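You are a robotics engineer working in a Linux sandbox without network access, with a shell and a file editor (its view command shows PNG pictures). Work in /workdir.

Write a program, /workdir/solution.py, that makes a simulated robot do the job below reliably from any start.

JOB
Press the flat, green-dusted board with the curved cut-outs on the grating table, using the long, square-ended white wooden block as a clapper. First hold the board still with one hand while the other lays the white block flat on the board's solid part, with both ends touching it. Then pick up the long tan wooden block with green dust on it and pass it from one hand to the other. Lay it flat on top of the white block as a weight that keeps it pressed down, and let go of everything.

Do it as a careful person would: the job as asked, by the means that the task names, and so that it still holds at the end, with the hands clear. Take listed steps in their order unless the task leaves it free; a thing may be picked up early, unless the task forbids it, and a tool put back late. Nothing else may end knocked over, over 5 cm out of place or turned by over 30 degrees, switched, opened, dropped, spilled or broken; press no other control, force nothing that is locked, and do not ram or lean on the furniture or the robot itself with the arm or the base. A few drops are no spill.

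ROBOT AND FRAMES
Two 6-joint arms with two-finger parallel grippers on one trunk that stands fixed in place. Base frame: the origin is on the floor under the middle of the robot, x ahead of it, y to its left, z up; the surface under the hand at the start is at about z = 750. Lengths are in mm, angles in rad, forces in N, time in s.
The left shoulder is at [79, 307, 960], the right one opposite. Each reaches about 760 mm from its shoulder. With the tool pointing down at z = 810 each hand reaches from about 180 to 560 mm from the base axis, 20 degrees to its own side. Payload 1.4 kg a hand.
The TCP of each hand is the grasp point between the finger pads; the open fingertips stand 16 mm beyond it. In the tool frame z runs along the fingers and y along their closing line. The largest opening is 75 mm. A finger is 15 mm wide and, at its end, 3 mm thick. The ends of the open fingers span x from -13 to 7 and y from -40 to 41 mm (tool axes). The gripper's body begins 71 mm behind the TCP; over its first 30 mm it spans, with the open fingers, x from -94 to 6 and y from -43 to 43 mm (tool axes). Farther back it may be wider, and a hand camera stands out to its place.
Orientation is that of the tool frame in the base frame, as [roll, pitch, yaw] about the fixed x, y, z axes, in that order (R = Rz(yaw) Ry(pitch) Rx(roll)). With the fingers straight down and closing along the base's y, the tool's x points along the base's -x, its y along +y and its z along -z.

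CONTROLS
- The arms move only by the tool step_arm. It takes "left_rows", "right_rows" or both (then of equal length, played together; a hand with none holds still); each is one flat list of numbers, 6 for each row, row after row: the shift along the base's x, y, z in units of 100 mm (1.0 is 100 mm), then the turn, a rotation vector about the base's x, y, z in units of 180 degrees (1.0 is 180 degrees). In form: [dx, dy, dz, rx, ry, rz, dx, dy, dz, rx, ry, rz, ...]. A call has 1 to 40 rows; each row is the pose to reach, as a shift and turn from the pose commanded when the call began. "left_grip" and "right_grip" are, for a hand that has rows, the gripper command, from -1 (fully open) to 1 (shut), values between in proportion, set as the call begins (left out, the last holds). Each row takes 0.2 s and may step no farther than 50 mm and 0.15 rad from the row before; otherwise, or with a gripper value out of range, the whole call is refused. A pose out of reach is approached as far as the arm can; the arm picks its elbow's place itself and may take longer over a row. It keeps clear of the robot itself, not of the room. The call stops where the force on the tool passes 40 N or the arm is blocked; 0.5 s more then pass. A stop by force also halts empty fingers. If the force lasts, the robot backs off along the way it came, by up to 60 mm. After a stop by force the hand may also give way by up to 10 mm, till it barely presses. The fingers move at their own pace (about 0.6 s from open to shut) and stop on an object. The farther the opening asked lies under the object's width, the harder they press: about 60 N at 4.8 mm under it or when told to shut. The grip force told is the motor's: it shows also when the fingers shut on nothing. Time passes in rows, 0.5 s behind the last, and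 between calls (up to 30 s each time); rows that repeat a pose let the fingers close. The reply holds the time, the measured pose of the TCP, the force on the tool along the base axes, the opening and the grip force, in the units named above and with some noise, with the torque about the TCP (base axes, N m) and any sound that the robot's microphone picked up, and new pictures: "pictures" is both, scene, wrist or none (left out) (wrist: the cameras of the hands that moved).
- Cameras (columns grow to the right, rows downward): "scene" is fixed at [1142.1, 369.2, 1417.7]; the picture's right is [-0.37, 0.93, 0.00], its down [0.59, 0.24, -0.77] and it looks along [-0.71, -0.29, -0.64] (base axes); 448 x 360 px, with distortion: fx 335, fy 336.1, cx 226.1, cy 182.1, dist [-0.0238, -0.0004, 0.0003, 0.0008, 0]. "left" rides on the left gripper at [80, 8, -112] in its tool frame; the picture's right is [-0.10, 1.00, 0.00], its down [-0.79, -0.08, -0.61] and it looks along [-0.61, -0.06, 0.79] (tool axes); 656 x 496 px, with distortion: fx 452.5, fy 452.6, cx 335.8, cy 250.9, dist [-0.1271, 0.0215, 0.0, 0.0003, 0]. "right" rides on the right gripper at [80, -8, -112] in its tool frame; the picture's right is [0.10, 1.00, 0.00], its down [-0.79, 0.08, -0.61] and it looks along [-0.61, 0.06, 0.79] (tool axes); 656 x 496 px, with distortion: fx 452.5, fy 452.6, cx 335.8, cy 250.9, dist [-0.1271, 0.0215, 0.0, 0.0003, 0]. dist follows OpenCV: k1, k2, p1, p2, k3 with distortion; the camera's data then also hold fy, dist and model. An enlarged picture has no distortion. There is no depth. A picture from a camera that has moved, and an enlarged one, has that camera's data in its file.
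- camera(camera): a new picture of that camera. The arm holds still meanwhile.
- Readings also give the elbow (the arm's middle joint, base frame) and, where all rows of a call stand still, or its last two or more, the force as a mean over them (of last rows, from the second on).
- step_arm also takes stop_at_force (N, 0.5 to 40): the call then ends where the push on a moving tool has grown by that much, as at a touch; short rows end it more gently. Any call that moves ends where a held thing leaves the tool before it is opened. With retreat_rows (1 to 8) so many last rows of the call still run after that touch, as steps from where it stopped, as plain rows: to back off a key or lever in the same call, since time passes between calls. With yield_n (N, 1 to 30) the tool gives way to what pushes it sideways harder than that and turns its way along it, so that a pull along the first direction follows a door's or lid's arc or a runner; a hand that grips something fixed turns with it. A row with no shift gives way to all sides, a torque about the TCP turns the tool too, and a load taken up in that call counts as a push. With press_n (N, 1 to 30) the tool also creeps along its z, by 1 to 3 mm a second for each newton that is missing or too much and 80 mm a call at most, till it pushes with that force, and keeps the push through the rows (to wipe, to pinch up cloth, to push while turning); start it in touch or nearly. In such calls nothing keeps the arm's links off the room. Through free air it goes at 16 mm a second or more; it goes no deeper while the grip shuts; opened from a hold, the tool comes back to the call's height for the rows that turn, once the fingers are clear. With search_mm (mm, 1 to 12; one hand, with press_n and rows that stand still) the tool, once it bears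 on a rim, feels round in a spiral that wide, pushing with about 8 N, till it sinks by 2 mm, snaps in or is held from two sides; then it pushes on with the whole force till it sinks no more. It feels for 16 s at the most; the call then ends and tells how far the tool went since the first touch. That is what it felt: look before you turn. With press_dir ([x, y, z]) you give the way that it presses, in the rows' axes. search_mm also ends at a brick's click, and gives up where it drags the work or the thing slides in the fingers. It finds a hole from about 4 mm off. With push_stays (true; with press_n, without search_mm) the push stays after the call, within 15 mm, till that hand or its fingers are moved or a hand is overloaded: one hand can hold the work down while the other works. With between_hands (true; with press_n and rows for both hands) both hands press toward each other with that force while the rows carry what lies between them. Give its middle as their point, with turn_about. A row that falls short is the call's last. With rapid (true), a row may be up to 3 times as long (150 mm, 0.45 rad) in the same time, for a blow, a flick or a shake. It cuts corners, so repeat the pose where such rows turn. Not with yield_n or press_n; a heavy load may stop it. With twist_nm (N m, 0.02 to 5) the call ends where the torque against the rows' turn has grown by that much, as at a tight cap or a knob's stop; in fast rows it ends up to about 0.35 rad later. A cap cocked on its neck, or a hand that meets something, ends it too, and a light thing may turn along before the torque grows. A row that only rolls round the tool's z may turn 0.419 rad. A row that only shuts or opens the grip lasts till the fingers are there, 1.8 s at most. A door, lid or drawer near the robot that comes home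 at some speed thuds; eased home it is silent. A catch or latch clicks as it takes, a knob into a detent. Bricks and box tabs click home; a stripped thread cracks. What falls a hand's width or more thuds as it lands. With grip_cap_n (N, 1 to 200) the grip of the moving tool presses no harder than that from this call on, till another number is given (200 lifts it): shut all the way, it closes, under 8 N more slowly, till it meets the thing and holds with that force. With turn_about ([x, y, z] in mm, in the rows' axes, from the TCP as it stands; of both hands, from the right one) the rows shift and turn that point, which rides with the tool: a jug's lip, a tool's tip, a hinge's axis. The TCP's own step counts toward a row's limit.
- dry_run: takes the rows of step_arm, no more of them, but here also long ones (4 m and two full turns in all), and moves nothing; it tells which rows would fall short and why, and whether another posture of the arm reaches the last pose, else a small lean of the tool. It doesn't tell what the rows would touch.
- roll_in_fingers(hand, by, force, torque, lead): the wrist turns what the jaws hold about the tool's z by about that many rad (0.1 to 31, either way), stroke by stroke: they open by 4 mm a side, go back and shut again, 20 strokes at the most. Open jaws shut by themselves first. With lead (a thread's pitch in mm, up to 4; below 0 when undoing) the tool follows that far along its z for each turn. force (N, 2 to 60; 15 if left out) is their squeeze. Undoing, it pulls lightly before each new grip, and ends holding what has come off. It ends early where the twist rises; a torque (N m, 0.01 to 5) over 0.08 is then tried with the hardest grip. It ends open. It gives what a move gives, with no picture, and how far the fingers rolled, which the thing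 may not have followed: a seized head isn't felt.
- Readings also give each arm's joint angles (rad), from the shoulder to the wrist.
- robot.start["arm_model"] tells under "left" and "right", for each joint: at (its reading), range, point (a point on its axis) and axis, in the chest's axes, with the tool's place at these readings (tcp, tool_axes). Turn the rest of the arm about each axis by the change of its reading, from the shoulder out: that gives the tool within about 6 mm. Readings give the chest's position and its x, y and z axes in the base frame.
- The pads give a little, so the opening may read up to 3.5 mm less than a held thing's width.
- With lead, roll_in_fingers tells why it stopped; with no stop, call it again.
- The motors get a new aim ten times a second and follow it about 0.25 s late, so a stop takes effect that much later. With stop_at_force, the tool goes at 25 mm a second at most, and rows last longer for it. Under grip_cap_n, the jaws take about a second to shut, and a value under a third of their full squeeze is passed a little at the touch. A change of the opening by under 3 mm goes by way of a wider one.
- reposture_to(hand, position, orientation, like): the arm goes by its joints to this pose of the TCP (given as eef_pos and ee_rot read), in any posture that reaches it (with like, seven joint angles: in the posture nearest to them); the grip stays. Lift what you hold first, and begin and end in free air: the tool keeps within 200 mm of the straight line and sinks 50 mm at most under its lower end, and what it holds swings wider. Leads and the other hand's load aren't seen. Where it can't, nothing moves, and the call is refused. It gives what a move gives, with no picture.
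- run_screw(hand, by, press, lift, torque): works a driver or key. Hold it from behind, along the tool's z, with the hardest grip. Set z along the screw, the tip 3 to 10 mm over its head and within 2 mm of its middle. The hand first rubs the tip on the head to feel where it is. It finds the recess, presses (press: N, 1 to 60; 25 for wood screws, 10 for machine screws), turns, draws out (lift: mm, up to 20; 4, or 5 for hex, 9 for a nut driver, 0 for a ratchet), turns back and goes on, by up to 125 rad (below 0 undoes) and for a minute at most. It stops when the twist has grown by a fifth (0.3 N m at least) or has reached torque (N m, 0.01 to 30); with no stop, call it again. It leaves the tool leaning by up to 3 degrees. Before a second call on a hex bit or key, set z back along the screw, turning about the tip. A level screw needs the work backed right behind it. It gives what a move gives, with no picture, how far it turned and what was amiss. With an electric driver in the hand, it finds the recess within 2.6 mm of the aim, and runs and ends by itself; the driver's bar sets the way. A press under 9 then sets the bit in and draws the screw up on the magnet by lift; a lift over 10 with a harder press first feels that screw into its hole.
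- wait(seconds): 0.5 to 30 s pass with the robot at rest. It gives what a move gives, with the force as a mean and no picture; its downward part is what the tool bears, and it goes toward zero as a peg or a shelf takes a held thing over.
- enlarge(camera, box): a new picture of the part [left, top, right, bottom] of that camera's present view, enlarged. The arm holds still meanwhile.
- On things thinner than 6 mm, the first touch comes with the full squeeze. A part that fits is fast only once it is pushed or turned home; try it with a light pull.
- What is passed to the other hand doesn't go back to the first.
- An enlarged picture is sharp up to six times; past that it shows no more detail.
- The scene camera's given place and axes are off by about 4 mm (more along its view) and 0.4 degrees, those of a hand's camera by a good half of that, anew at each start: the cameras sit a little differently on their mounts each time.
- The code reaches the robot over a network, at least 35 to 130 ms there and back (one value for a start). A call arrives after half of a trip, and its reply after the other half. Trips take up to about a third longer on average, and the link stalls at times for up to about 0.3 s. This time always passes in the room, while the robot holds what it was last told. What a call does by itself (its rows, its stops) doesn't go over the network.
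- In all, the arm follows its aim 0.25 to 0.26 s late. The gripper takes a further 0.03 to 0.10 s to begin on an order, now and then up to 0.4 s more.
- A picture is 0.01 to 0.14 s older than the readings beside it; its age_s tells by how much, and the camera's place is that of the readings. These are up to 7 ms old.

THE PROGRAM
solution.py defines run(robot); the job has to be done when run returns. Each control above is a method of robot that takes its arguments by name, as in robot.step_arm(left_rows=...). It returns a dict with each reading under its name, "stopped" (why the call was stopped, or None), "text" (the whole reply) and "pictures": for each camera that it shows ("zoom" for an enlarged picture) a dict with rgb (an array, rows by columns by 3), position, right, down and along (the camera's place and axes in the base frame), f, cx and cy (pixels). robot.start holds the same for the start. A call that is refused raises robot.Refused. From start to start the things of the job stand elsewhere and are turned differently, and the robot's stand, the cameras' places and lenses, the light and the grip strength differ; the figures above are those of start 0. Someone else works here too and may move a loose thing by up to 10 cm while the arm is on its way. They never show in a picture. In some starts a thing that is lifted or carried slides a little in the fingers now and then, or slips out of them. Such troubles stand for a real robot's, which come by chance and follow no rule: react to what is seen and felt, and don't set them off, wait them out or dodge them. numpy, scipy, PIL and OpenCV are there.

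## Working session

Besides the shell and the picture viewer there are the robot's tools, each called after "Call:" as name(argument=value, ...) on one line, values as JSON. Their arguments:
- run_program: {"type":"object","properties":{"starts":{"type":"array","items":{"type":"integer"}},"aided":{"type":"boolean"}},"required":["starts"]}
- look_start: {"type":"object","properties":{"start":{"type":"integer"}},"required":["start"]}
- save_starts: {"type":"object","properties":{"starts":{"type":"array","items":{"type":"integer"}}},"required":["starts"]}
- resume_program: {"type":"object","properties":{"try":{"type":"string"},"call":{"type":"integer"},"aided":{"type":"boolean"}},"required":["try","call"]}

Start 0 reads:
time_s: 0.0
left_eef_pos: [297.3, 405.5, 951.4]
left_ee_rot: [3.133, -0.005, -3.138]
left_wrist_force: [-0.7, -1.1, 1.0]
left_torque: [0.0, -0.01, 0.0]
left_grip_width: 74.8
left_gripper_force: 0.0
left_joint angles: [-0.354, 0.115, 0.0, 1.819, 1.21, 1.58, -0.351]
left_elbow: [108.2, 316.4, 1222.0]
right_eef_pos: [312.9, -238.5, 1005.7]
right_ee_rot: [3.134, -0.004, 3.14]
right_wrist_force: [-0.8, -1.5, 0.4]
right_torque: [0.01, 0.03, -0.01]
right_grip_width: 75.1
right_gripper_force: 0.0
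right_joint angles: [0.201, 0.124, 0.0, 1.592, 1.428, 1.564, 0.202]
right_elbow: [109.9, -288.7, 1220.4]
chest position: [0.1, 0.0, 959.8]
chest axes: [[1.0, -0.0004, 0.0], [0.0004, 1.0, 0.0], [0.0, 0.0, 1.0]]
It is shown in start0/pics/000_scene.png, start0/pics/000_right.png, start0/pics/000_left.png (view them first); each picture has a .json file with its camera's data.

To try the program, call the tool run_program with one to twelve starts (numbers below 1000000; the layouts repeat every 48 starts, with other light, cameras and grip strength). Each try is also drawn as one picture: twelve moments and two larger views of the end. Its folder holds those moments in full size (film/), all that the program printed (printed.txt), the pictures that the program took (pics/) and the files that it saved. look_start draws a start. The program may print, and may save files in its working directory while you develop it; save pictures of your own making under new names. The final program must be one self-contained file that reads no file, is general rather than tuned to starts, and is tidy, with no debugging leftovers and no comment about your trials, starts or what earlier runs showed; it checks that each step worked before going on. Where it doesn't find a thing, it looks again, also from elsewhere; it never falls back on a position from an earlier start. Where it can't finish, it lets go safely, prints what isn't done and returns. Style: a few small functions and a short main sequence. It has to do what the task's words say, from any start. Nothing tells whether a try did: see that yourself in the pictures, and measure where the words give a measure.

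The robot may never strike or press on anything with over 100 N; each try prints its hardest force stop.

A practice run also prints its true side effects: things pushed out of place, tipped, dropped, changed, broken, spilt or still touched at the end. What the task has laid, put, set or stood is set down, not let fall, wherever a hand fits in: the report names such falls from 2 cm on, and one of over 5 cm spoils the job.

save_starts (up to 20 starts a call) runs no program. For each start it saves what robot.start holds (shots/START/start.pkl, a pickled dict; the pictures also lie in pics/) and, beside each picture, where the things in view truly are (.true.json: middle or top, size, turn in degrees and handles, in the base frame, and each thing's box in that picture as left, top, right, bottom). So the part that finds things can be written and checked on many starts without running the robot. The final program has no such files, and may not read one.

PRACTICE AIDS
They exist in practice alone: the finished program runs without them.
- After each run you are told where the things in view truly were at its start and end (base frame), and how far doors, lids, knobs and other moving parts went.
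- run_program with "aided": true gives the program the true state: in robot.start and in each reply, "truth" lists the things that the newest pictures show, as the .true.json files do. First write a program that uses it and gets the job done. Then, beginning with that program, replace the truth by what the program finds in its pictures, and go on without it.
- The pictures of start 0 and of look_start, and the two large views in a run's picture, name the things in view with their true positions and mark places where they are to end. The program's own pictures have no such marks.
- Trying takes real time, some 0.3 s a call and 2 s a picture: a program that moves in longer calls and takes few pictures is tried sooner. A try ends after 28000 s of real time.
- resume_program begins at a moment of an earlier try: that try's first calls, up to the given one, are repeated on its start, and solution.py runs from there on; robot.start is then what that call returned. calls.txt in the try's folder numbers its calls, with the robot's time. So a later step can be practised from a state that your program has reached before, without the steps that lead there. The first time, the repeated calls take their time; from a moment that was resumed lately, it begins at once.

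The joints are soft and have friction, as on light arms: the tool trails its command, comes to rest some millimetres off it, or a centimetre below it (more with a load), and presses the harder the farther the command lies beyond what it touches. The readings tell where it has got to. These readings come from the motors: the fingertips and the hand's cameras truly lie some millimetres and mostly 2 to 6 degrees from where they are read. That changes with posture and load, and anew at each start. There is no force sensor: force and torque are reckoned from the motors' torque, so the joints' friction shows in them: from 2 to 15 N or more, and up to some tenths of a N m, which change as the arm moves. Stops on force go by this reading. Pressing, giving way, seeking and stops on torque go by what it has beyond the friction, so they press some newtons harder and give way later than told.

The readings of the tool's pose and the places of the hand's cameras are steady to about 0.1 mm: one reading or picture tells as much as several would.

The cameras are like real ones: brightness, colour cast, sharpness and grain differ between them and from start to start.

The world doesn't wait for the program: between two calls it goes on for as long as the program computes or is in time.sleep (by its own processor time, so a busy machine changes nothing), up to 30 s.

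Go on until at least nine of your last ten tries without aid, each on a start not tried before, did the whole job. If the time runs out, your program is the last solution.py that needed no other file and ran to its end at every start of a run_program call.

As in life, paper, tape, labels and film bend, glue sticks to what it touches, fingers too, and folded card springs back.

```bash
cd /workdir; ls -laR . | head -50; cat start0/pics/*.json; nproc; free -g; python3 -c "import numpy, scipy, cv2, PIL; print(numpy.__version__, scipy.__version__, cv2.__version__, PIL.__version__)"; python3 --version; pip list 2>/dev/null
```

```text
.:
total 16
drwxr-xr-x  4 agent agent 4096 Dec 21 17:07 .
drwxr-xr-x 22 root  root  4096 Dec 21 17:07 ..
drwxr-xr-x  2 agent agent 4096 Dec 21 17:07 pics
drwxr-xr-x  3 agent agent 4096 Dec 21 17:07 start0

./pics:
total 8
drwxr-xr-x 2 agent agent 4096 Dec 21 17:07 .
drwxr-xr-x 4 agent agent 4096 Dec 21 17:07 ..

./start0:
total 12
drwxr-xr-x 3 agent agent 4096 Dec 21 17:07 .
drwxr-xr-x 4 agent agent 4096 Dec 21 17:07 ..
drwxr-xr-x 2 agent agent 4096 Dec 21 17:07 pics

./start0/pics:
total 1140
drwxr-xr-x 2 agent agent   4096 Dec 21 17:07 .
drwxr-xr-x 3 agent agent   4096 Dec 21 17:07 ..
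-rw-r--r-- 1 agent agent    272 Jan  1  1970 000_left.json
-rw-r--r-- 1 agent agent 420533 Jan  1  1970 000_left.png
-rw-r--r-- 1 agent agent    272 Jan  1  1970 000_right.json
-rw-r--r-- 1 agent agent 477964 Jan  1  1970 000_right.png
-rw-r--r-- 1 agent agent    276 Jan  1  1970 000_scene.json
-rw-r--r-- 1 agent agent 242500 Jan  1  1970 000_scene.png
{"position": [219.3, 412.1, 1062.9], "right": [0.0927, 0.9956, 0.0085], "down": [0.7904, -0.0788, 0.6074], "along": [0.6055, -0.0495, -0.7944], "f": 452.5, "cx": 335.8, "cy": 250.9, "fy": 452.6, "dist": [-0.1271, 0.0215, 0.0, 0.0003, 0], "model": "radial", "age_s": 0.037}{"position": [232.8, -247.6, 1117.3], "right": [-0.0976, 0.9952, 0.0075], "down": [0.7889, 0.0728, 0.6102], "along": [0.6067, 0.0654, -0.7923], "f": 452.5, "cx": 335.8, "cy": 250.9, "fy": 452.6, "dist": [-0.1271, 0.0215, 0.0, 0.0003, 0], "model": "radial", "age_s": 0.029}{"position": [1142.1, 369.2, 1417.7], "right": [-0.3746, 0.9272, 0.0], "down": [0.5923, 0.2393, -0.7694], "along": [-0.7133, -0.2882, -0.6388], "f": 335.0, "cx": 226.1, "cy": 182.1, "fy": 336.1, "dist": [-0.0238, -0.0004, 0.0003, 0.0008, 0], "model": "radial", "age_s": 0.029}2
               total        used        free      shared  buff/cache   available
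Mem:               3           0           3           0           0           3
Swap:              0           0           0
2.3.5 1.16.1 4.12.0 12.3.0
Python 3.13.15
```

View /workdir/start0/pics/000_scene.png

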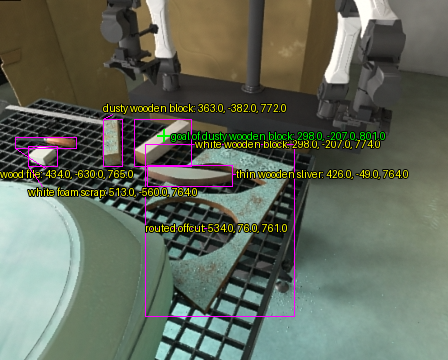

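View /workdir/start0/pics/000_right.png

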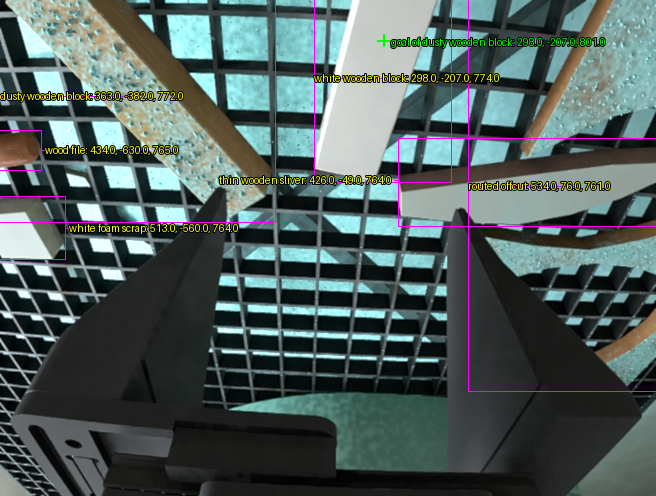

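View /workdir/start0/pics/000_left.png

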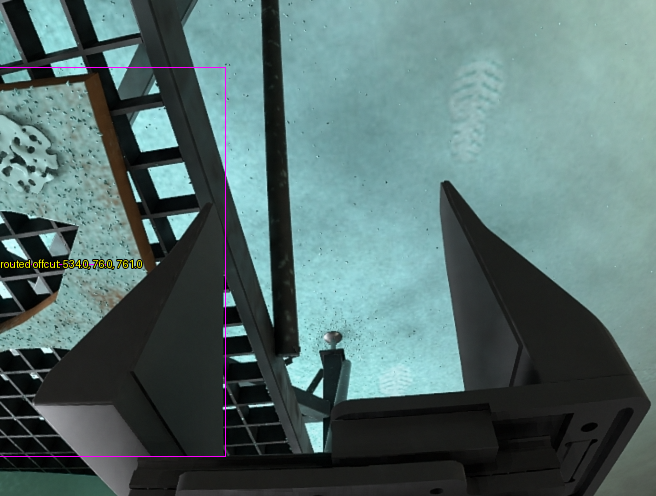

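Call:
save_starts(starts=[0,1,2,3,4,5,6,7,8,9,10,11,12,13,14,15,16,17,18,19])

```text
shots/0: start.pkl, pics/000_scene.true.json, pics/000_right.true.json, pics/000_left.true.json
shots/1: start.pkl, pics/000_scene.true.json, pics/000_right.true.json, pics/000_left.true.json
shots/2: start.pkl, pics/000_scene.true.json, pics/000_right.true.json, pics/000_left.true.json
shots/3: start.pkl, pics/000_scene.true.json, pics/000_right.true.json, pics/000_left.true.json
shots/4: start.pkl, pics/000_scene.true.json, pics/000_right.true.json, pics/000_left.true.json
shots/5: start.pkl, pics/000_scene.true.json, pics/000_right.true.json, pics/000_left.true.json
shots/6: start.pkl, pics/000_scene.true.json, pics/000_right.true.json, pics/000_left.true.json
shots/7: start.pkl, pics/000_scene.true.json, pics/000_right.true.json, pics/000_left.true.json
shots/8: start.pkl, pics/000_scene.true.json, pics/000_right.true.json, pics/000_left.true.json
shots/9: start.pkl, pics/000_scene.true.json, pics/000_right.true.json, pics/000_left.true.json
shots/10: start.pkl, pics/000_scene.true.json, pics/000_right.true.json, pics/000_left.true.json
shots/11: start.pkl, pics/000_scene.true.json, pics/000_right.true.json, pics/000_left.true.json
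shots/12: start.pkl, pics/000_scene.true.json, pics/000_right.true.json, pics/000_left.true.json
shots/13: start.pkl, pics/000_scene.true.json, pics/000_right.true.json, pics/000_left.true.json
shots/14: start.pkl, pics/000_scene.true.json, pics/000_right.true.json, pics/000_left.true.json
shots/15: start.pkl, pics/000_scene.true.json, pics/000_right.true.json, pics/000_left.true.json
shots/16: start.pkl, pics/000_scene.true.json, pics/000_right.true.json, pics/000_left.true.json
shots/17: start.pkl, pics/000_scene.true.json, pics/000_right.true.json, pics/000_left.true.json
shots/18: start.pkl, pics/000_scene.true.json, pics/000_right.true.json, pics/000_left.true.json
shots/19: start.pkl, pics/000_scene.true.json, pics/000_right.true.json, pics/000_left.true.json
```

Call:
save_starts(starts=[20,21,22,23,24,25,26,27,28,29,30,31,32,33,34,35,36,37,38,39])

```text
shots/20: start.pkl, pics/000_scene.true.json, pics/000_right.true.json, pics/000_left.true.json
shots/21: start.pkl, pics/000_scene.true.json, pics/000_right.true.json, pics/000_left.true.json
shots/22: start.pkl, pics/000_scene.true.json, pics/000_right.true.json, pics/000_left.true.json
shots/23: start.pkl, pics/000_scene.true.json, pics/000_right.true.json, pics/000_left.true.json
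shots/24: start.pkl, pics/000_scene.true.json, pics/000_right.true.json, pics/000_left.true.json
shots/25: start.pkl, pics/000_scene.true.json, pics/000_right.true.json, pics/000_left.true.json
shots/26: start.pkl, pics/000_scene.true.json, pics/000_right.true.json, pics/000_left.true.json
shots/27: start.pkl, pics/000_scene.true.json, pics/000_right.true.json, pics/000_left.true.json
shots/28: start.pkl, pics/000_scene.true.json, pics/000_right.true.json, pics/000_left.true.json
shots/29: start.pkl, pics/000_scene.true.json, pics/000_right.true.json, pics/000_left.true.json
shots/30: start.pkl, pics/000_scene.true.json, pics/000_right.true.json, pics/000_left.true.json
shots/31: start.pkl, pics/000_scene.true.json, pics/000_right.true.json, pics/000_left.true.json
shots/32: start.pkl, pics/000_scene.true.json, pics/000_right.true.json, pics/000_left.true.json
shots/33: start.pkl, pics/000_scene.true.json, pics/000_right.true.json, pics/000_left.true.json
shots/34: start.pkl, pics/000_scene.true.json, pics/000_right.true.json, pics/000_left.true.json
shots/35: start.pkl, pics/000_scene.true.json, pics/000_right.true.json, pics/000_left.true.json
shots/36: start.pkl, pics/000_scene.true.json, pics/000_right.true.json, pics/000_left.true.json
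shots/37: start.pkl, pics/000_scene.true.json, pics/000_right.true.json, pics/000_left.true.json
shots/38: start.pkl, pics/000_scene.true.json, pics/000_right.true.json, pics/000_left.true.json
shots/39: start.pkl, pics/000_scene.true.json, pics/000_right.true.json, pics/000_left.true.json
```

Call:
save_starts(starts=[40,41,42,43,44,45,46,47])

```text
shots/40: start.pkl, pics/000_scene.true.json, pics/000_right.true.json, pics/000_left.true.json
shots/41: start.pkl, pics/000_scene.true.json, pics/000_right.true.json, pics/000_left.true.json
shots/42: start.pkl, pics/000_scene.true.json, pics/000_right.true.json, pics/000_left.true.json
shots/43: start.pkl, pics/000_scene.true.json, pics/000_right.true.json, pics/000_left.true.json
shots/44: start.pkl, pics/000_scene.true.json, pics/000_right.true.json, pics/000_left.true.json
shots/45: start.pkl, pics/000_scene.true.json, pics/000_right.true.json, pics/000_left.true.json
shots/46: start.pkl, pics/000_scene.true.json, pics/000_right.true.json, pics/000_left.true.json
shots/47: start.pkl, pics/000_scene.true.json, pics/000_right.true.json, pics/000_left.true.json
```

```bash
cd /workdir; ls -R shots/0; cat shots/0/pics/000_scene.true.json; echo; python3 -c "
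import pickle, numpy as np
s=pickle.load(open('shots/0/start.pkl','rb'))
def show(d,ind=0):
    for k,v in d.items():
        if isinstance(v,dict): print(' '*ind,k); show(v,ind+2)
        elif isinstance(v,np.ndarray) and v.size>20: print(' '*ind,k,v.shape,v.dtype)
        else: print(' '*ind,k,repr(v))
show(s)
"
```

```text
shots/0:
pics
start.pkl

shots/0/pics:
000_left.json
000_left.png
000_left.true.json
000_right.json
000_right.png
000_right.true.json
000_scene.json
000_scene.png
000_scene.true.json
{"time_s": 0.0, "things": [{"name": "routed offcut", "centre": [534.0, 76.0, 761.0], "size": [573.0, 344.0, 22.0], "yaw": 180.0, "tilt": 0, "foot_top_z": [750.0, 772.0], "box": [145, 144, 294, 316]}, {"name": "white wooden block", "centre": [298.0, -207.0, 774.0], "size": [235.0, 50.0, 48.0], "yaw": 169.0, "tilt": 0, "foot_top_z": [750.0, 798.0], "box": [134, 119, 191, 166]}, {"name": "dusty wooden block", "centre": [363.0, -382.0, 772.0], "size": [228.0, 50.0, 45.0], "yaw": 37.0, "tilt": 0, "foot_top_z": [750.0, 795.0], "box": [103, 119, 122, 166]}, {"name": "thin wooden sliver", "centre": [426.0, -49.0, 764.0], "size": [82.0, 259.0, 28.0], "yaw": 180.0, "tilt": 0, "foot_top_z": [750.0, 778.0], "box": [147, 165, 232, 186]}, {"name": "wood file", "centre": [434.0, -630.0, 765.0], "size": [245.0, 30.0, 30.0], "yaw": -81.0, "tilt": 4, "foot_top_z": [748.0, 781.0], "box": [15, 137, 76, 148]}, {"name": "white foam scrap", "centre": [513.0, -560.0, 764.0], "size": [65.0, 65.0, 28.0], "yaw": -168.0, "tilt": 0, "foot_top_z": [750.0, 778.0], "box": [28, 146, 57, 166]}]}
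 stopped None
 text 'time_s: 0.0\nleft_eef_pos: [297.3, 405.5, 951.4]\nleft_ee_rot: [3.133, -0.005, -3.138]\nleft_wrist_force: [-0.7, -1.1, 1.0]\nleft_torque: [0.0, -0.01, 0.0]\nleft_grip_width: 74.8\nleft_gripper_force: 0.0\nleft_joint angles: [-0.354, 0.115, 0.0, 1.819, 1.21, 1.58, -0.351]\nleft_elbow: [108.2, 316.4, 1222.0]\nright_eef_pos: [312.9, -238.5, 1005.7]\nright_ee_rot: [3.134, -0.004, 3.14]\nright_wrist_force: [-0.8, -1.5, 0.4]\nright_torque: [0.01, 0.03, -0.01]\nright_grip_width: 75.1\nright_gripper_force: 0.0\nright_joint angles: [0.201, 0.124, 0.0, 1.592, 1.428, 1.564, 0.202]\nright_elbow: [109.9, -288.7, 1220.4]\nchest position: [0.1, 0.0, 959.8]\nchest axes: [[1.0, -0.0004, 0.0], [0.0004, 1.0, 0.0], [0.0, 0.0, 1.0]]'
 time_s 0.0
 left_eef_pos [297.3, 405.5, 951.4]
 left_ee_rot [3.133, -0.005, -3.138]
 left_wrist_force [-0.7, -1.1, 1.0]
 left_torque [0.0, -0.01, 0.0]
 left_grip_width 74.8
 left_gripper_force 0.0
 left_joint angles [-0.354, 0.115, 0.0, 1.819, 1.21, 1.58, -0.351]
 left_elbow [108.2, 316.4, 1222.0]
 right_eef_pos [312.9, -238.5, 1005.7]
 right_ee_rot [3.134, -0.004, 3.14]
 right_wrist_force [-0.8, -1.5, 0.4]
 right_torque [0.01, 0.03, -0.01]
 right_grip_width 75.1
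 right_gripper_force 0.0
 right_joint angles [0.201, 0.124, 0.0, 1.592, 1.428, 1.564, 0.202]
 right_elbow [109.9, -288.7, 1220.4]
 chest position [0.1, 0.0, 959.8]
 chest axes [[1.0, -0.0004, 0.0], [0.0004, 1.0, 0.0], [0.0, 0.0, 1.0]]
 pictures
   scene
     position array([1142.1,  369.2, 1417.7])
     right array([-0.3746,  0.9272,  0.    ])
     down array([ 0.5923,  0.2393, -0.7694])
     along array([-0.7133, -0.2882, -0.6388])
     f 335.0
     cx 226.1
     cy 182.1
     fy 336.1
     dist array([-0.0238, -0.0004,  0.0003,  0.0008,  0.    ])
     model 'radial'
     age_s 0.029
     rgb (360, 448, 3) uint8
   right
     position array([ 232.8, -247.6, 1117.3])
     right array([-0.0976,  0.9952,  0.0075])
     down array([0.7889, 0.0728, 0.6102])
     along array([ 0.6067,  0.0654, -0.7923])
     f 452.5
     cx 335.8
     cy 250.9
     fy 452.6
     dist array([-0.1271,  0.0215,  0.    ,  0.0003,  0.    ])
     model 'radial'
     age_s 0.029
     rgb (496, 656, 3) uint8
   left
     position array([ 219.3,  412.1, 1062.9])
     right array([0.0927, 0.9956, 0.0085])
     down array([ 0.7904, -0.0788,  0.6074])
     along array([ 0.6055, -0.0495, -0.7944])
     f 452.5
     cx 335.8
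     cy 250.9
     fy 452.6
     dist array([-0.1271,  0.0215,  0.    ,  0.0003,  0.    ])
     model 'radial'
     age_s 0.037
     rgb (496, 656, 3) uint8
 arm_model
   left
     at [-0.35465, 0.11519, 0.0, 1.81863, 1.20899, 1.58005, -0.35099]
     range [[-2.58309, 3.01942], [-1.53589, 2.05949], [0.0, 0.0], [0.03491, 3.05433], [-1.53589, 1.53589], [0.03491, 3.10669], [-2.05949, 2.05949]]
     point [[60.0, 300.0, -40.9], [78.8, 306.9, 0.0], [78.8, 306.9, 0.0], [107.2, 317.5, 262.2], [342.0, 404.4, 231.3], [378.9, 418.1, 157.3], [341.7, 404.7, 122.0]]
     axis [[0.0, 0.0, -1.0], [-0.3473, 0.9378, 0.0], [0.0, 0.0, 0.0], [-0.3473, 0.9378, 0.0], [-0.3473, 0.9378, 0.0], [0.9378, 0.3473, -0.0013], [0.0044, -0.0082, 1.0]]
     slides [False, False, False, False, False, False, False]
     tcp [297.2, 405.6, -8.8]
     tool_axes [[-1.0, -0.0036, 0.0044], [-0.0036, 1.0, 0.0082], [-0.0044, 0.0082, -1.0]]
   right
     at [0.20071, 0.12374, 0.0, 1.59174, 1.4275, 1.56416, 0.20176]
     range [[-2.58309, 3.01942], [-1.53589, 2.05949], [0.0, 0.0], [0.03491, 3.05433], [-1.53589, 1.53589], [0.03491, 3.10669], [-2.05949, 2.05949]]
     point [[60.0, -300.0, -40.9], [79.6, -296.0, 0.0], [79.6, -296.0, 0.0], [111.5, -289.5, 262.0], [357.6, -239.5, 286.0], [396.2, -231.6, 212.0], [357.4, -239.3, 176.7]]
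     axis [[0.0, 0.0, 1.0], [-0.1993, 0.9799, 0.0], [0.0, 0.0, 0.0], [-0.1993, 0.9799, 0.0], [-0.1993, 0.9799, 0.0], [-0.9799, -0.1993, 0.0014], [-0.0026, 0.0062, -1.0]]
     slides [False, False, False, False, False, False, False]
     tcp [313.1, -238.4, 45.8]
     tool_axes [[-1.0, 0.0011, 0.0026], [0.0011, 1.0, 0.0062], [-0.0026, 0.0062, -1.0]]
```

```bash
cd /workdir; mkdir -p dev; cat > dev/common.py <<'E'
import pickle, json, numpy as np, cv2
def load(s):
    return pickle.load(open(f'/workdir/shots/{s}/start.pkl','rb'))
def truth(s):
    d={}
    for c in ('scene','left','right'):
        for t in json.load(open(f'/workdir/shots/{s}/pics/000_{c}.true.json'))['things']:
            d.setdefault(t['name'],t)
    return d
E
cd dev; python3 -c "
from common import *
for s in range(48):
    t=truth(s); st=load(s)
    print(s, 'L',st['left_eef_pos'],'R',st['right_eef_pos'],'cam',st['pictures']['scene']['position'],st['pictures']['scene']['f'], st['pictures']['scene']['rgb'].shape, st['chest position'])
    for k,v in t.items(): print('    ',k,v['centre'],v['size'],v['yaw'],v['tilt'],v['foot_top_z'], [kk for kk in v if kk not in ('name','centre','size','yaw','tilt','foot_top_z','box')])
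" > truths.txt; head -130 truths.txt
python3 -c "
from common import *
for g in range(4):
    ims=[cv2.resize(load(s)['pictures']['scene']['rgb'],(448,360)) for s in range(g*12,g*12+12)]
    for i,im in enumerate(ims): cv2.putText(im,str(g*12+i),(5,20),0,0.7,(255,255,0),2)
    m=np.vstack([np.hstack(ims[r*4:r*4+4]) for r in range(3)])
    cv2.imwrite(f'scenes{g}.png',m[:,:,::-1])
"
```

```text
0 L [297.3, 405.5, 951.4] R [312.9, -238.5, 1005.7] cam [1142.1  369.2 1417.7] 335.0 (360, 448, 3) [0.1, 0.0, 959.8]
     routed offcut [534.0, 76.0, 761.0] [573.0, 344.0, 22.0] 180.0 0 [750.0, 772.0] []
     white wooden block [298.0, -207.0, 774.0] [235.0, 50.0, 48.0] 169.0 0 [750.0, 798.0] []
     dusty wooden block [363.0, -382.0, 772.0] [228.0, 50.0, 45.0] 37.0 0 [750.0, 795.0] []
     thin wooden sliver [426.0, -49.0, 764.0] [82.0, 259.0, 28.0] 180.0 0 [750.0, 778.0] []
     wood file [434.0, -630.0, 765.0] [245.0, 30.0, 30.0] -81.0 4 [748.0, 781.0] []
     white foam scrap [513.0, -560.0, 764.0] [65.0, 65.0, 28.0] -168.0 0 [750.0, 778.0] []
1 L [295.6, 408.7, 998.9] R [301.2, -254.1, 1012.1] cam [1424.   554.8 1644.9] 452.8 (360, 448, 3) [-0.2, -0.0, 960.0]
     routed offcut [620.0, 57.0, 761.0] [573.0, 344.0, 22.0] 180.0 0 [750.0, 772.0] []
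     white wooden block [298.0, -194.0, 774.0] [235.0, 50.0, 48.0] -13.0 0 [750.0, 798.0] []
     dusty wooden block [376.0, -378.0, 772.0] [228.0, 50.0, 45.0] -83.0 0 [750.0, 795.0] []
     thin wooden sliver [489.0, -10.0, 764.0] [82.0, 259.0, 28.0] 180.0 0 [750.0, 778.0] []
2 L [292.3, 417.4, 1002.3] R [300.3, -255.5, 954.1] cam [ 935.9  520.4 1587.1] 298.2 (360, 448, 3) [0.1, 0.0, 960.1]
     routed offcut [622.0, 57.0, 761.0] [573.0, 344.0, 22.0] 180.0 0 [750.0, 772.0] []
     white wooden block [388.0, -170.0, 774.0] [235.0, 50.0, 48.0] 180.0 0 [750.0, 798.0] []
     dusty wooden block [353.0, -391.0, 772.0] [228.0, 50.0, 45.0] -87.0 0 [750.0, 795.0] []
     thin wooden sliver [491.0, -10.0, 764.0] [82.0, 259.0, 28.0] 180.0 0 [750.0, 778.0] []
3 L [307.6, 377.0, 953.8] R [254.3, -299.8, 953.8] cam [ 777.7  452.2 1692.2] 303.8 (360, 448, 3) [0.1, -0.0, 959.8]
     routed offcut [584.0, 4.0, 761.0] [573.0, 344.0, 22.0] -180.0 0 [750.0, 772.0] []
     white wooden block [360.0, -259.0, 774.0] [235.0, 50.0, 48.0] 0.0 0 [750.0, 798.0] []
     dusty wooden block [269.0, -438.0, 772.0] [228.0, 50.0, 45.0] 75.0 0 [750.0, 795.0] []
     thin wooden sliver [476.0, -93.0, 764.0] [82.0, 259.0, 28.0] 180.0 0 [750.0, 778.0] []
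4 L [302.0, 398.0, 995.2] R [304.1, -301.8, 954.4] cam [1521.7 -288.6 1701.3] 465.7 (360, 448, 3) [-0.1, 0.1, 959.9]
     routed offcut [584.0, 40.0, 761.0] [573.0, 344.0, 22.0] 180.0 0 [750.0, 772.0] []
     white wooden block [385.0, -240.0, 774.0] [235.0, 50.0, 48.0] 179.0 0 [750.0, 798.0] []
     dusty wooden block [448.0, -428.0, 772.0] [228.0, 50.0, 45.0] 161.0 0 [750.0, 795.0] []
     thin wooden sliver [476.0, -69.0, 764.0] [82.0, 259.0, 28.0] 180.0 0 [750.0, 778.0] []
     wood file [484.0, -664.0, 765.0] [245.0, 30.0, 30.0] -81.0 4 [748.0, 781.0] []
     white foam scrap [563.0, -594.0, 764.0] [65.0, 65.0, 28.0] -168.0 0 [750.0, 778.0] []
5 L [278.6, 441.3, 1018.9] R [279.8, -180.9, 1024.3] cam [1335.4  620.3 1727.4] 423.6 (360, 448, 3) [-0.1, 0.1, 960.0]
     routed offcut [613.0, 107.0, 761.0] [573.0, 344.0, 22.0] 180.0 0 [750.0, 772.0] []
     white wooden block [306.0, -133.0, 774.0] [235.0, 50.0, 48.0] -170.0 0 [750.0, 798.0] []
     dusty wooden block [350.0, -299.0, 772.0] [228.0, 50.0, 45.0] 54.0 0 [750.0, 795.0] []
     thin wooden sliver [498.0, 60.0, 764.0] [82.0, 259.0, 28.0] 180.0 0 [750.0, 778.0] []
6 L [298.5, 402.4, 951.1] R [310.7, -241.3, 954.1] cam [1181.2  423.5 1444.8] 327.6 (360, 448, 3) [0.1, -0.0, 959.8]
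     routed offcut [634.0, 8.0, 761.0] [573.0, 344.0, 22.0] 180.0 0 [750.0, 772.0] []
     white wooden block [343.0, -214.0, 774.0] [235.0, 50.0, 48.0] 179.0 0 [750.0, 798.0] []
     dusty wooden block [369.0, -340.0, 772.0] [228.0, 50.0, 45.0] 154.0 0 [750.0, 795.0] []
     thin wooden sliver [526.0, -83.0, 764.0] [82.0, 259.0, 28.0] 180.0 0 [750.0, 778.0] []
7 L [278.3, 438.8, 956.2] R [335.2, -207.8, 954.6] cam [1346.6    1.5 1395.1] 414.7 (360, 448, 3) [-0.0, 0.0, 960.1]
     routed offcut [622.0, 107.0, 761.0] [573.0, 344.0, 22.0] 180.0 0 [750.0, 772.0] []
     white wooden block [491.0, -173.0, 774.0] [235.0, 50.0, 48.0] 176.0 0 [750.0, 798.0] []
     dusty wooden block [362.0, -278.0, 772.0] [228.0, 50.0, 45.0] 12.0 0 [750.0, 795.0] []
     thin wooden sliver [491.0, 40.0, 764.0] [82.0, 259.0, 28.0] 180.0 0 [750.0, 778.0] []
     wood file [542.0, -598.0, 765.0] [245.0, 30.0, 30.0] -81.0 4 [748.0, 781.0] []
8 L [293.2, 417.2, 995.8] R [314.1, -237.8, 1019.8] cam [ 635.9  695.8 1537.4] 403.3 (360, 448, 3) [-0.0, 0.0, 960.0]
     routed offcut [620.0, 57.0, 761.0] [573.0, 344.0, 22.0] 180.0 0 [750.0, 772.0] []
     white wooden block [372.0, -214.0, 774.0] [235.0, 50.0, 48.0] 3.0 0 [750.0, 798.0] []
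     dusty wooden block [531.0, -338.0, 772.0] [228.0, 50.0, 45.0] 1.0 0 [750.0, 795.0] []
     thin wooden sliver [495.0, 5.0, 764.0] [82.0, 259.0, 28.0] 180.0 0 [750.0, 778.0] []
9 L [279.2, 440.7, 953.0] R [292.2, -160.7, 1018.3] cam [ 960.8  626.5 1518.6] 299.0 (360, 448, 3) [-0.0, 0.0, 959.9]
     routed offcut [568.0, 167.0, 761.0] [573.0, 344.0, 22.0] 180.0 0 [750.0, 772.0] []
     white wooden block [283.0, -178.0, 774.0] [235.0, 50.0, 48.0] -134.0 0 [750.0, 798.0] []
     dusty wooden block [367.0, -330.0, 772.0] [228.0, 50.0, 45.0] 5.0 0 [750.0, 795.0] []
     thin wooden sliver [436.0, 90.0, 764.0] [82.0, 259.0, 28.0] 180.0 0 [750.0, 778.0] []
10 L [295.4, 408.3, 952.6] R [333.9, -210.2, 975.3] cam [1067.5  613.6 1399.6] 339.1 (360, 448, 3) [0.1, -0.1, 960.0]
     routed offcut [616.0, 52.0, 761.0] [573.0, 344.0, 22.0] 180.0 0 [750.0, 772.0] []
     white wooden block [346.0, -203.0, 774.0] [235.0, 50.0, 48.0] -168.0 0 [750.0, 798.0] []
     dusty wooden block [317.0, -374.0, 772.0] [228.0, 50.0, 45.0] -25.0 0 [750.0, 795.0] []
     thin wooden sliver [487.0, -3.0, 764.0] [82.0, 259.0, 28.0] 180.0 0 [750.0, 778.0] []
11 L [355.2, 171.5, 955.0] R [357.8, -164.3, 954.6] cam [1004.1  715.4 1426.9] 326.7 (360, 448, 3) [-0.1, -0.1, 960.0]
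     routed offcut [627.0, 157.0, 761.0] [573.0, 344.0, 22.0] 180.0 0 [750.0, 772.0] []
     white wooden block [470.0, -66.0, 774.0] [235.0, 50.0, 48.0] 4.0 0 [750.0, 798.0] []
     dusty wooden block [289.0, -269.0, 772.0] [228.0, 50.0, 45.0] 178.0 0 [750.0, 795.0] []
     thin wooden sliver [496.0, 93.0, 764.0] [82.0, 259.0, 28.0] 180.0 0 [750.0, 778.0] []
     wood file [546.0, -548.0, 765.0] [245.0, 30.0, 30.0] -81.0 4 [748.0, 781.0] []
12 L [278.5, 444.6, 953.4] R [307.4, -129.5, 982.2] cam [ 698.6 -540.5 1659.4] 368.0 (360, 448, 3) [-0.2, 0.1, 960.0]
     routed offcut [626.0, 107.0, 761.0] [573.0, 344.0, 22.0] 180.0 0 [750.0, 772.0] []
     white wooden block [398.0, -135.0, 774.0] [235.0, 50.0, 48.0] 10.0 0 [750.0, 798.0] []
     dusty wooden block [445.0, -301.0, 772.0] [228.0, 50.0, 45.0] -139.0 0 [750.0, 795.0] []
     thin wooden sliver [495.0, 40.0, 764.0] [82.0, 259.0, 28.0] 180.0 0 [750.0, 778.0] []
13 L [374.1, 189.3, 960.3] R [307.8, -130.1, 959.6] cam [1688.4 -122.  1720.5] 465.7 (360, 448, 3) [-0.1, 0.1, 960.1]
     routed offcut [705.0, 107.0, 761.0] [573.0, 344.0, 22.0] 180.0 0 [750.0, 772.0] []
     white wooden block [367.0, -23.0, 774.0] [235.0, 50.0, 48.0] 89.0 0 [750.0, 798.0] []
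     dusty wooden block [571.0, -314.0, 772.0] [228.0, 50.0, 45.0] 85.0 0 [750.0, 795.0] []
     thin wooden sliver [598.0, 33.0, 767.0] [82.0, 259.0, 28.0] 102.0 90 [698.0, 837.0] []
14 L [319.5, 530.1, 956.3] R [311.6, -116.4, 981.7] cam [1287.   145.9 1887.1] 425.1 (360, 448, 3) [-0.0, -0.1, 959.8]
     routed offcut [551.0, 152.0, 761.0] [573.0, 344.0, 22.0] 180.0 0 [750.0, 772.0] []
     white wooden block [288.0, -70.0, 774.0] [235.0, 50.0, 48.0] 180.0 0 [750.0, 798.0] []
     dusty wooden block [394.0, -242.0, 772.0] [228.0, 50.0, 45.0] -149.0 0 [750.0, 795.0] []
     thin wooden sliver [466.0, 97.0, 764.0] [82.0, 259.0, 28.0] 180.0 0 [750.0, 778.0] []
15 L [309.7, 122.6, 954.8] R [341.1, -197.6, 954.1] cam [1308.6  190.7 1535.5] 330.4 (360, 448, 3) [-0.1, 0.1, 959.9]
     routed offcut [669.0, 107.0, 761.0] [573.0, 344.0, 22.0] 180.0 0 [750.0, 772.0] []
     white wooden block [390.0, -120.0, 774.0] [235.0, 50.0, 48.0] 2.0 0 [750.0, 798.0] []
     dusty wooden block [506.0, -346.0, 772.0] [228.0, 50.0, 45.0] 36.0 0 [750.0, 795.0] []
     thin wooden sliver [544.0, 55.0, 764.0] [82.0, 259.0, 28.0] 180.0 0 [750.0, 778.0] []
16 L [353.6, 177.2, 954.9] R [348.4, -184.3, 954.6] cam [ 922.7  685.4 1372.5] 348.0 (360, 448, 3) [0.0, -0.1, 960.0]
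     routed offcut [546.0, 108.0, 761.0] [573.0, 344.0, 22.0] 180.0 0 [750.0, 772.0] []
     white wooden block [373.0, -110.0, 774.0] [235.0, 50.0, 48.0] -2.0 0 [750.0, 798.0] []
     dusty wooden block [345.0, -197.0, 772.0] [228.0, 50.0, 45.0] 4.0 0 [750.0, 795.0] []
     thin wooden sliver [456.0, 55.0, 764.0] [82.0, 259.0, 28.0] 180.0 0 [750.0, 778.0] []
     wood file [445.0, -598.0, 765.0] [245.0, 30.0, 30.0] -81.0 4 [748.0, 781.0] []
     white foam scrap [525.0, -528.0, 764.0] [65.0, 65.0, 28.0] -168.0 0 [750.0, 778.0] []
17 L [266.2, 57.6, 954.8] R [302.4, -254.6, 1013.4] cam [1105.6  273.7 1615.8] 312.2 (360, 448, 3) [0.2, 0.2, 960.0]
     routed offcut [584.0, 82.0, 761.0] [573.0, 344.0, 22.0] 180.0 0 [750.0, 772.0] []
     white wooden block [325.0, -177.0, 774.0] [235.0, 50.0, 48.0] -9.0 0 [750.0, 798.0] []
     dusty wooden block [317.0, -391.0, 772.0] [228.0, 50.0, 45.0] 37.0 0 [750.0, 795.0] []
     thin wooden sliver [476.0, 40.0, 764.0] [82.0, 259.0, 28.0] 180.0 0 [750.0, 778.0] []
     wood file [484.0, -623.0, 765.0] [245.0, 30.0, 30.0] -81.0 4 [748.0, 781.0] []
18 L [287.1, 424.6, 994.6] R [310.0, -243.1, 1009.9] cam [1206.3  507.7 1470.5] 303.2 (360, 448, 3) [-0.0, 0.0, 959.8]
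     routed offcut [737.0, 57.0, 761.0] [573.0, 344.0, 22.0] 180.0 0 [750.0, 772.0] []
     white wooden block [367.0, -185.0, 774.0] [235.0, 50.0, 48.0] -110.0 0 [750.0, 798.0] []
     dusty wooden block [556.0, -345.0, 772.0] [228.0, 50.0, 45.0] -50.0 0 [750.0, 795.0] []
19 L [321.6, 528.8, 956.1] R [355.1, -171.6, 954.9] cam [1318.9  -73.2 1547. ] 420.3 (360, 448, 3) [0.1, 0.0, 960.0]
     routed offcut [672.0, 167.0, 761.0] [573.0, 344.0, 22.0] 180.0 0 [750.0, 772.0] []
     white wooden block [470.0, -67.0, 774.0] [235.0, 50.0, 48.0] -178.0 0 [750.0, 798.0] []
     dusty wooden block [483.0, -281.0, 772.0] [228.0, 50.0, 45.0] -29.0 0 [750.0, 795.0] []
     thin wooden sliver [540.0, 90.0, 764.0] [82.0, 259.0, 28.0] 180.0 0 [750.0, 778.0] []
     wood file [590.0, -548.0, 765.0] [245.0, 30.0, 30.0] -81.0 4 [748.0, 781.0] []
20 L [298.1, 402.3, 952.4] R [352.4, -317.6, 954.9] cam [1094.2 -609.9 1982.8] 465.7 (360, 448, 3) [0.1, -0.0, 960.0]
     routed offcut [584.0, 52.0, 761.0] [573.0, 344.0, 22.0] 180.0 0 [750.0, 772.0] []
     white wooden block [430.0, -211.0, 774.0] [235.0, 50.0, 48.0] -169.0 0 [750.0, 798.0] []
     dusty wooden block [332.0, -449.0, 772.0] [228.0, 50.0, 45.0] 17.0 0 [750.0, 795.0] []
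     thin wooden sliver [476.0, -44.0, 764.0] [82.0, 259.0, 28.0] -180.0 0 [750.0, 778.0] []
     wood file [484.0, -652.0, 765.0] [245.0, 30.0, 30.0] -81.0 4 [748.0, 781.0] []
     white foam scrap [563.0, -582.0, 764.0] [65.0, 65.0, 28.0] -168.0 0 [750.0, 778.0] []
21 L [331.8, 515.9, 955.9] R [308.4, -126.8, 954.4] cam [ 749.9 -554.4 1647.3] 336.3 (360, 448, 3) [-0.1, 0.1, 959.9]
     routed offcut [670.0, 157.0, 761.0] [573.0, 344.0, 22.0] 180.0 0 [750.0, 772.0] []
     white wooden block [363.0, -103.0, 774.0] [235.0, 50.0, 48.0] 167.0 0 [750.0, 798.0] []
     dusty wooden block [418.0, -304.0, 772.0] [228.0, 50.0, 45.0] -145.0 0 [750.0, 795.0] []
     thin wooden sliver [545.0, 105.0, 764.0] [82.0, 259.0, 28.0] 180.0 0 [750.0, 778.0] []
22 L [307.0, 384.1, 952.9] R [284.8, -273.2, 954.3] cam [1821.5  357.9 1863.8] 465.7 (360, 448, 3) [0.0, -0.0, 959.9]
     routed offcut [534.0, 30.0, 761.0] [573.0, 344.0, 22.0] 180.0 0 [750.0, 772.0] []
     white wooden block [349.0, -236.0, 774.0] [235.0, 50.0, 48.0] -7.0 0 [750.0, 798.0] []
     dusty wooden block [242.0, -423.0, 772.0] [228.0, 50.0, 45.0] 53.0 0 [750.0, 795.0] []
     thin wooden sliver [426.0, -91.0, 764.0] [82.0, 259.0, 28.0] 180.0 0 [750.0, 778.0] []
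     wood file [434.0, -675.0, 765.0] [245.0, 30.0, 30.0] -81.0 4 [748.0, 781.0] []
     white foam scrap [513.0, -605.0, 764.0] [65.0, 65.0, 28.0] -168.0 0 [750.0, 778.0] []
23 L [293.7, 414.1, 957.4] R [337.5, -204.1, 986.3] cam [1212.1  469.  1466.2] 319.6 (360, 448, 3) [0.0, -0.1, 960.0]
     routed offcut [668.0, 57.0, 761.0] [573.0, 344.0, 22.0] 180.0 0 [750.0, 772.0] []
```

View /workdir/dev/scenes0.png

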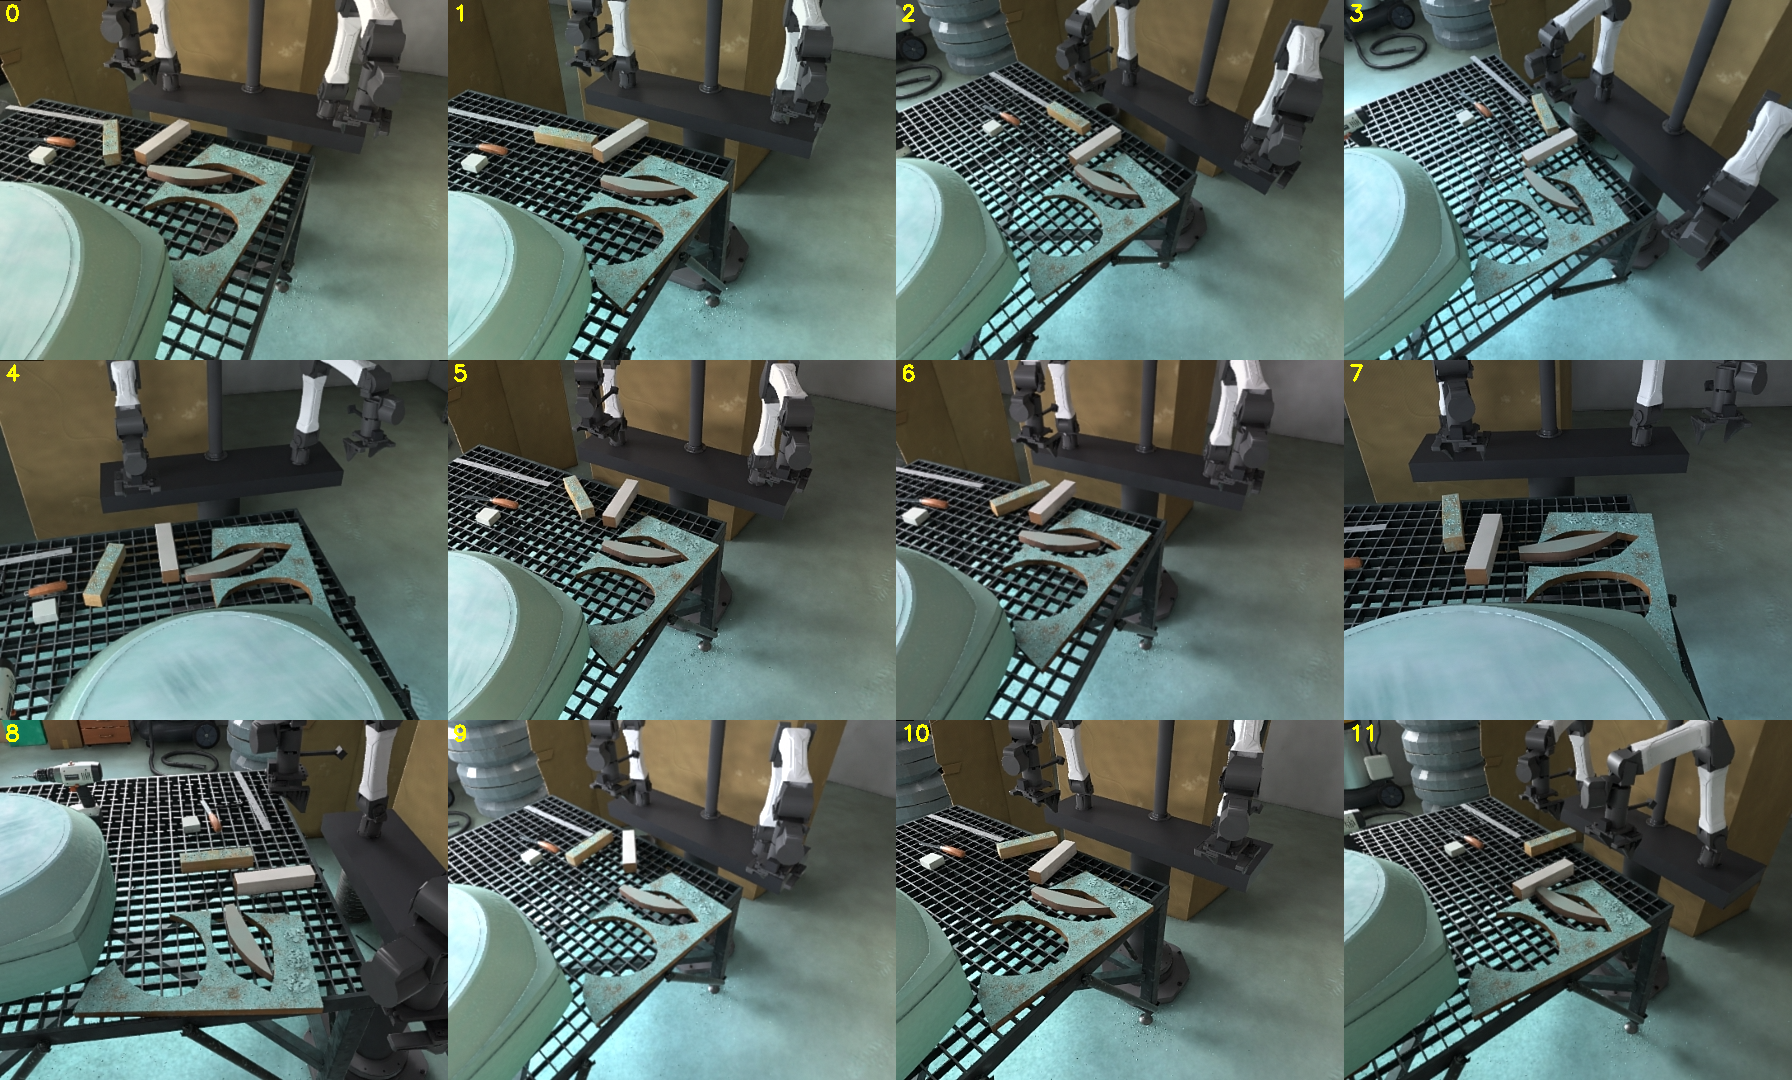

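```bash
cd /workdir/dev; python3 -c "
from common import *
for s in range(48):
    t=truth(s); st=load(s)
    f=lambda n:('%4d %4d %4d'%(t[n]['centre'][0],t[n]['centre'][1],t[n]['yaw'])+('T' if t[n]['tilt'] else ' ')) if n in t else ' '*15
    print('%2d'%s,'B',f('routed offcut'),'W',f('white wooden block'),'D',f('dusty wooden block'),'S',f('thin wooden sliver'),'L',np.round(st['left_eef_pos']).astype(int),'R',np.round(st['right_eef_pos']).astype(int), [k for k in t if k not in ('routed offcut','white wooden block','dusty wooden block','thin wooden sliver','wood file','white foam scrap')])
"
```

```text
 0 B  534   76  180  W  298 -207  169  D  363 -382   37  S  426  -49  180  L [297 406 951] R [ 313 -238 1006] []
 1 B  620   57  180  W  298 -194  -13  D  376 -378  -83  S  489  -10  180  L [296 409 999] R [ 301 -254 1012] []
 2 B  622   57  180  W  388 -170  180  D  353 -391  -87  S  491  -10  180  L [ 292  417 1002] R [ 300 -256  954] []
 3 B  584    4 -180  W  360 -259    0  D  269 -438   75  S  476  -93  180  L [308 377 954] R [ 254 -300  954] []
 4 B  584   40  180  W  385 -240  179  D  448 -428  161  S  476  -69  180  L [302 398 995] R [ 304 -302  954] []
 5 B  613  107  180  W  306 -133 -170  D  350 -299   54  S  498   60  180  L [ 279  441 1019] R [ 280 -181 1024] []
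 6 B  634    8  180  W  343 -214  179  D  369 -340  154  S  526  -83  180  L [298 402 951] R [ 311 -241  954] []
 7 B  622  107  180  W  491 -173  176  D  362 -278   12  S  491   40  180  L [278 439 956] R [ 335 -208  955] []
 8 B  620   57  180  W  372 -214    3  D  531 -338    1  S  495    5  180  L [293 417 996] R [ 314 -238 1020] []
 9 B  568  167  180  W  283 -178 -134  D  367 -330    5  S  436   90  180  L [279 441 953] R [ 292 -161 1018] []
10 B  616   52  180  W  346 -203 -168  D  317 -374  -25  S  487   -3  180  L [295 408 953] R [ 334 -210  975] []
11 B  627  157  180  W  470  -66    4  D  289 -269  178  S  496   93  180  L [355 172 955] R [ 358 -164  955] []
12 B  626  107  180  W  398 -135   10  D  445 -301 -139  S  495   40  180  L [278 445 953] R [ 307 -130  982] []
13 B  705  107  180  W  367  -23   89  D  571 -314   85  S  598   33  102T L [374 189 960] R [ 308 -130  960] []
14 B  551  152  180  W  288  -70  180  D  394 -242 -149  S  466   97  180  L [320 530 956] R [ 312 -116  982] []
15 B  669  107  180  W  390 -120    2  D  506 -346   36  S  544   55  180  L [310 123 955] R [ 341 -198  954] []
16 B  546  108  180  W  373 -110   -2  D  345 -197    4  S  456   55  180  L [354 177 955] R [ 348 -184  955] []
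17 B  584   82  180  W  325 -177   -9  D  317 -391   37  S  476   40  180  L [266  58 955] R [ 302 -255 1013] []
18 B  737   57  180  W  367 -185 -110  D  556 -345  -50  S                 L [287 425 995] R [ 310 -243 1010] []
19 B  672  167  180  W  470  -67 -178  D  483 -281  -29  S  540   90  180  L [322 529 956] R [ 355 -172  955] []
20 B  584   52  180  W  430 -211 -169  D  332 -449   17  S  476  -44 -180  L [298 402 952] R [ 352 -318  955] []
21 B  670  157  180  W  363 -103  167  D  418 -304 -145  S  545  105  180  L [332 516 956] R [ 308 -127  954] []
22 B  534   30  180  W  349 -236   -7  D  242 -423   53  S  426  -91  180  L [307 384 953] R [ 285 -273  954] []
23 B  668   57  180  W  369 -182  175  D  363 -414  134  S  575  -18  173  L [294 414 957] R [ 338 -204  986] []
24 B  732  107  180  W  360  -71   86  D  467 -291 -168  S                 L [334 515 954] R [ 311 -119  985] []
25 B  719  107  180  W  448 -151   12  D  379 -332  101  S  626   33  175  L [278 438 958] R [ 331 -214  990] []
26 B  634  120  180  W  397 -132   14  D  469 -284 -147  S  526   78  180  L [ 274  446 1004] R [ 306 -129  955] []
27 B  620  102  180  W  374 -120  180  D  325 -289  161  S  491   47  180  L [346 500 955] R [ 293 -159 1017] []
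28 B  553  157  180  W  299  -70  180  D  334 -223   51  S  463  105  180  L [254 472 996] R [ 305 -136  976] []
29 B  634   88  180  W  348 -131  180  D  495 -318   46  S  526  -23  180  L [268  58 955] R [ 287 -169 1003] []
30 B  551  102  180  W  342 -147    9  D  348 -316 -114  S  466   47  180  L [284 437 953] R [ 286 -171 1025] []
31 B  584    7 -180  W  265 -298  -73  D  428 -478 -172  S  476  -87  180  L [314 365 952] R [ 242 -310 1015] []
32 B  666   57  180  W  383 -208 -177  D  472 -384  -41  S  550   20  180  L [294 416 954] R [ 318 -272  981] []
33 B  621  107  180  W  455 -159 -173  D  438 -344  125  S  490   40  180  L [280 436 954] R [ 289 -165  996] []
34 B  630  107  180  W  244 -109  102  D  423 -331 -161  S  618   65  180  L [ 276  442 1009] R [ 336 -208  954] []
35 B  584   28  180  W  353 -228   16  D  422 -411 -132  S  476  -93  180  L [301 396 978] R [ 309 -245  978] []
36 B  671  107  180  W  310  -45  -97  D  383 -254 -158  S  546   55  180  L [263 464 981] R [ 352 -179  954] []
37 B  658  107  180  W  413 -145   15  D  436 -323 -126  S  550   65  180  L [278 441 953] R [ 286 -172  989] []
38 B  503  103  180  W  373 -144   11  D  295 -349  128  S  418   47  180  L [284 431 952] R [ 349 -184  955] []
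39 B  550  107  180  W  296 -120  180  D  334 -298 -171  S  460   55  180  L [278 444 952] R [ 348 -184  955] []
40 B  659   57  180  W  486 -214  -18  D  423 -439  -15  S  576  -16  169  L [ 296  413 1012] R [ 318 -233  992] []
41 B  634    7  180  W  380 -220  180  D  531 -325  171  S  526  -85  180  L [297 410 955] R [ 342 -298  955] []
42 B  584   82  180  W  330 -145  180  D  298 -309  -78  S  476  -35  180  L [268  56 955] R [ 294 -158  979] []
43 B  570  102  180  W  316 -129 -171  D  365 -324  106  S  441   47  180  L [281 439 953] R [ 324 -225  954] []
44 B  608  107  180  W  358 -126  175  D  456 -332 -133  S  527   34  176  L [278 442 957] R [ 346 -188  960] []
45 B  534   72  180  W  395 -231 -133  D  362 -404   14  S  426   29  180  L [298 403 953] R [ 298 -258 1029] []
46 B  634   63  180  W  499 -190  176  D  437 -373  -71  S  526   21  180  L [270  41 955] R [ 321 -231  998] []
47 B  634   70  180  W  420 -167  172  D  415 -352 -155  S  526   28  180  L [290 428 954] R [ 371 -221  954] []
```

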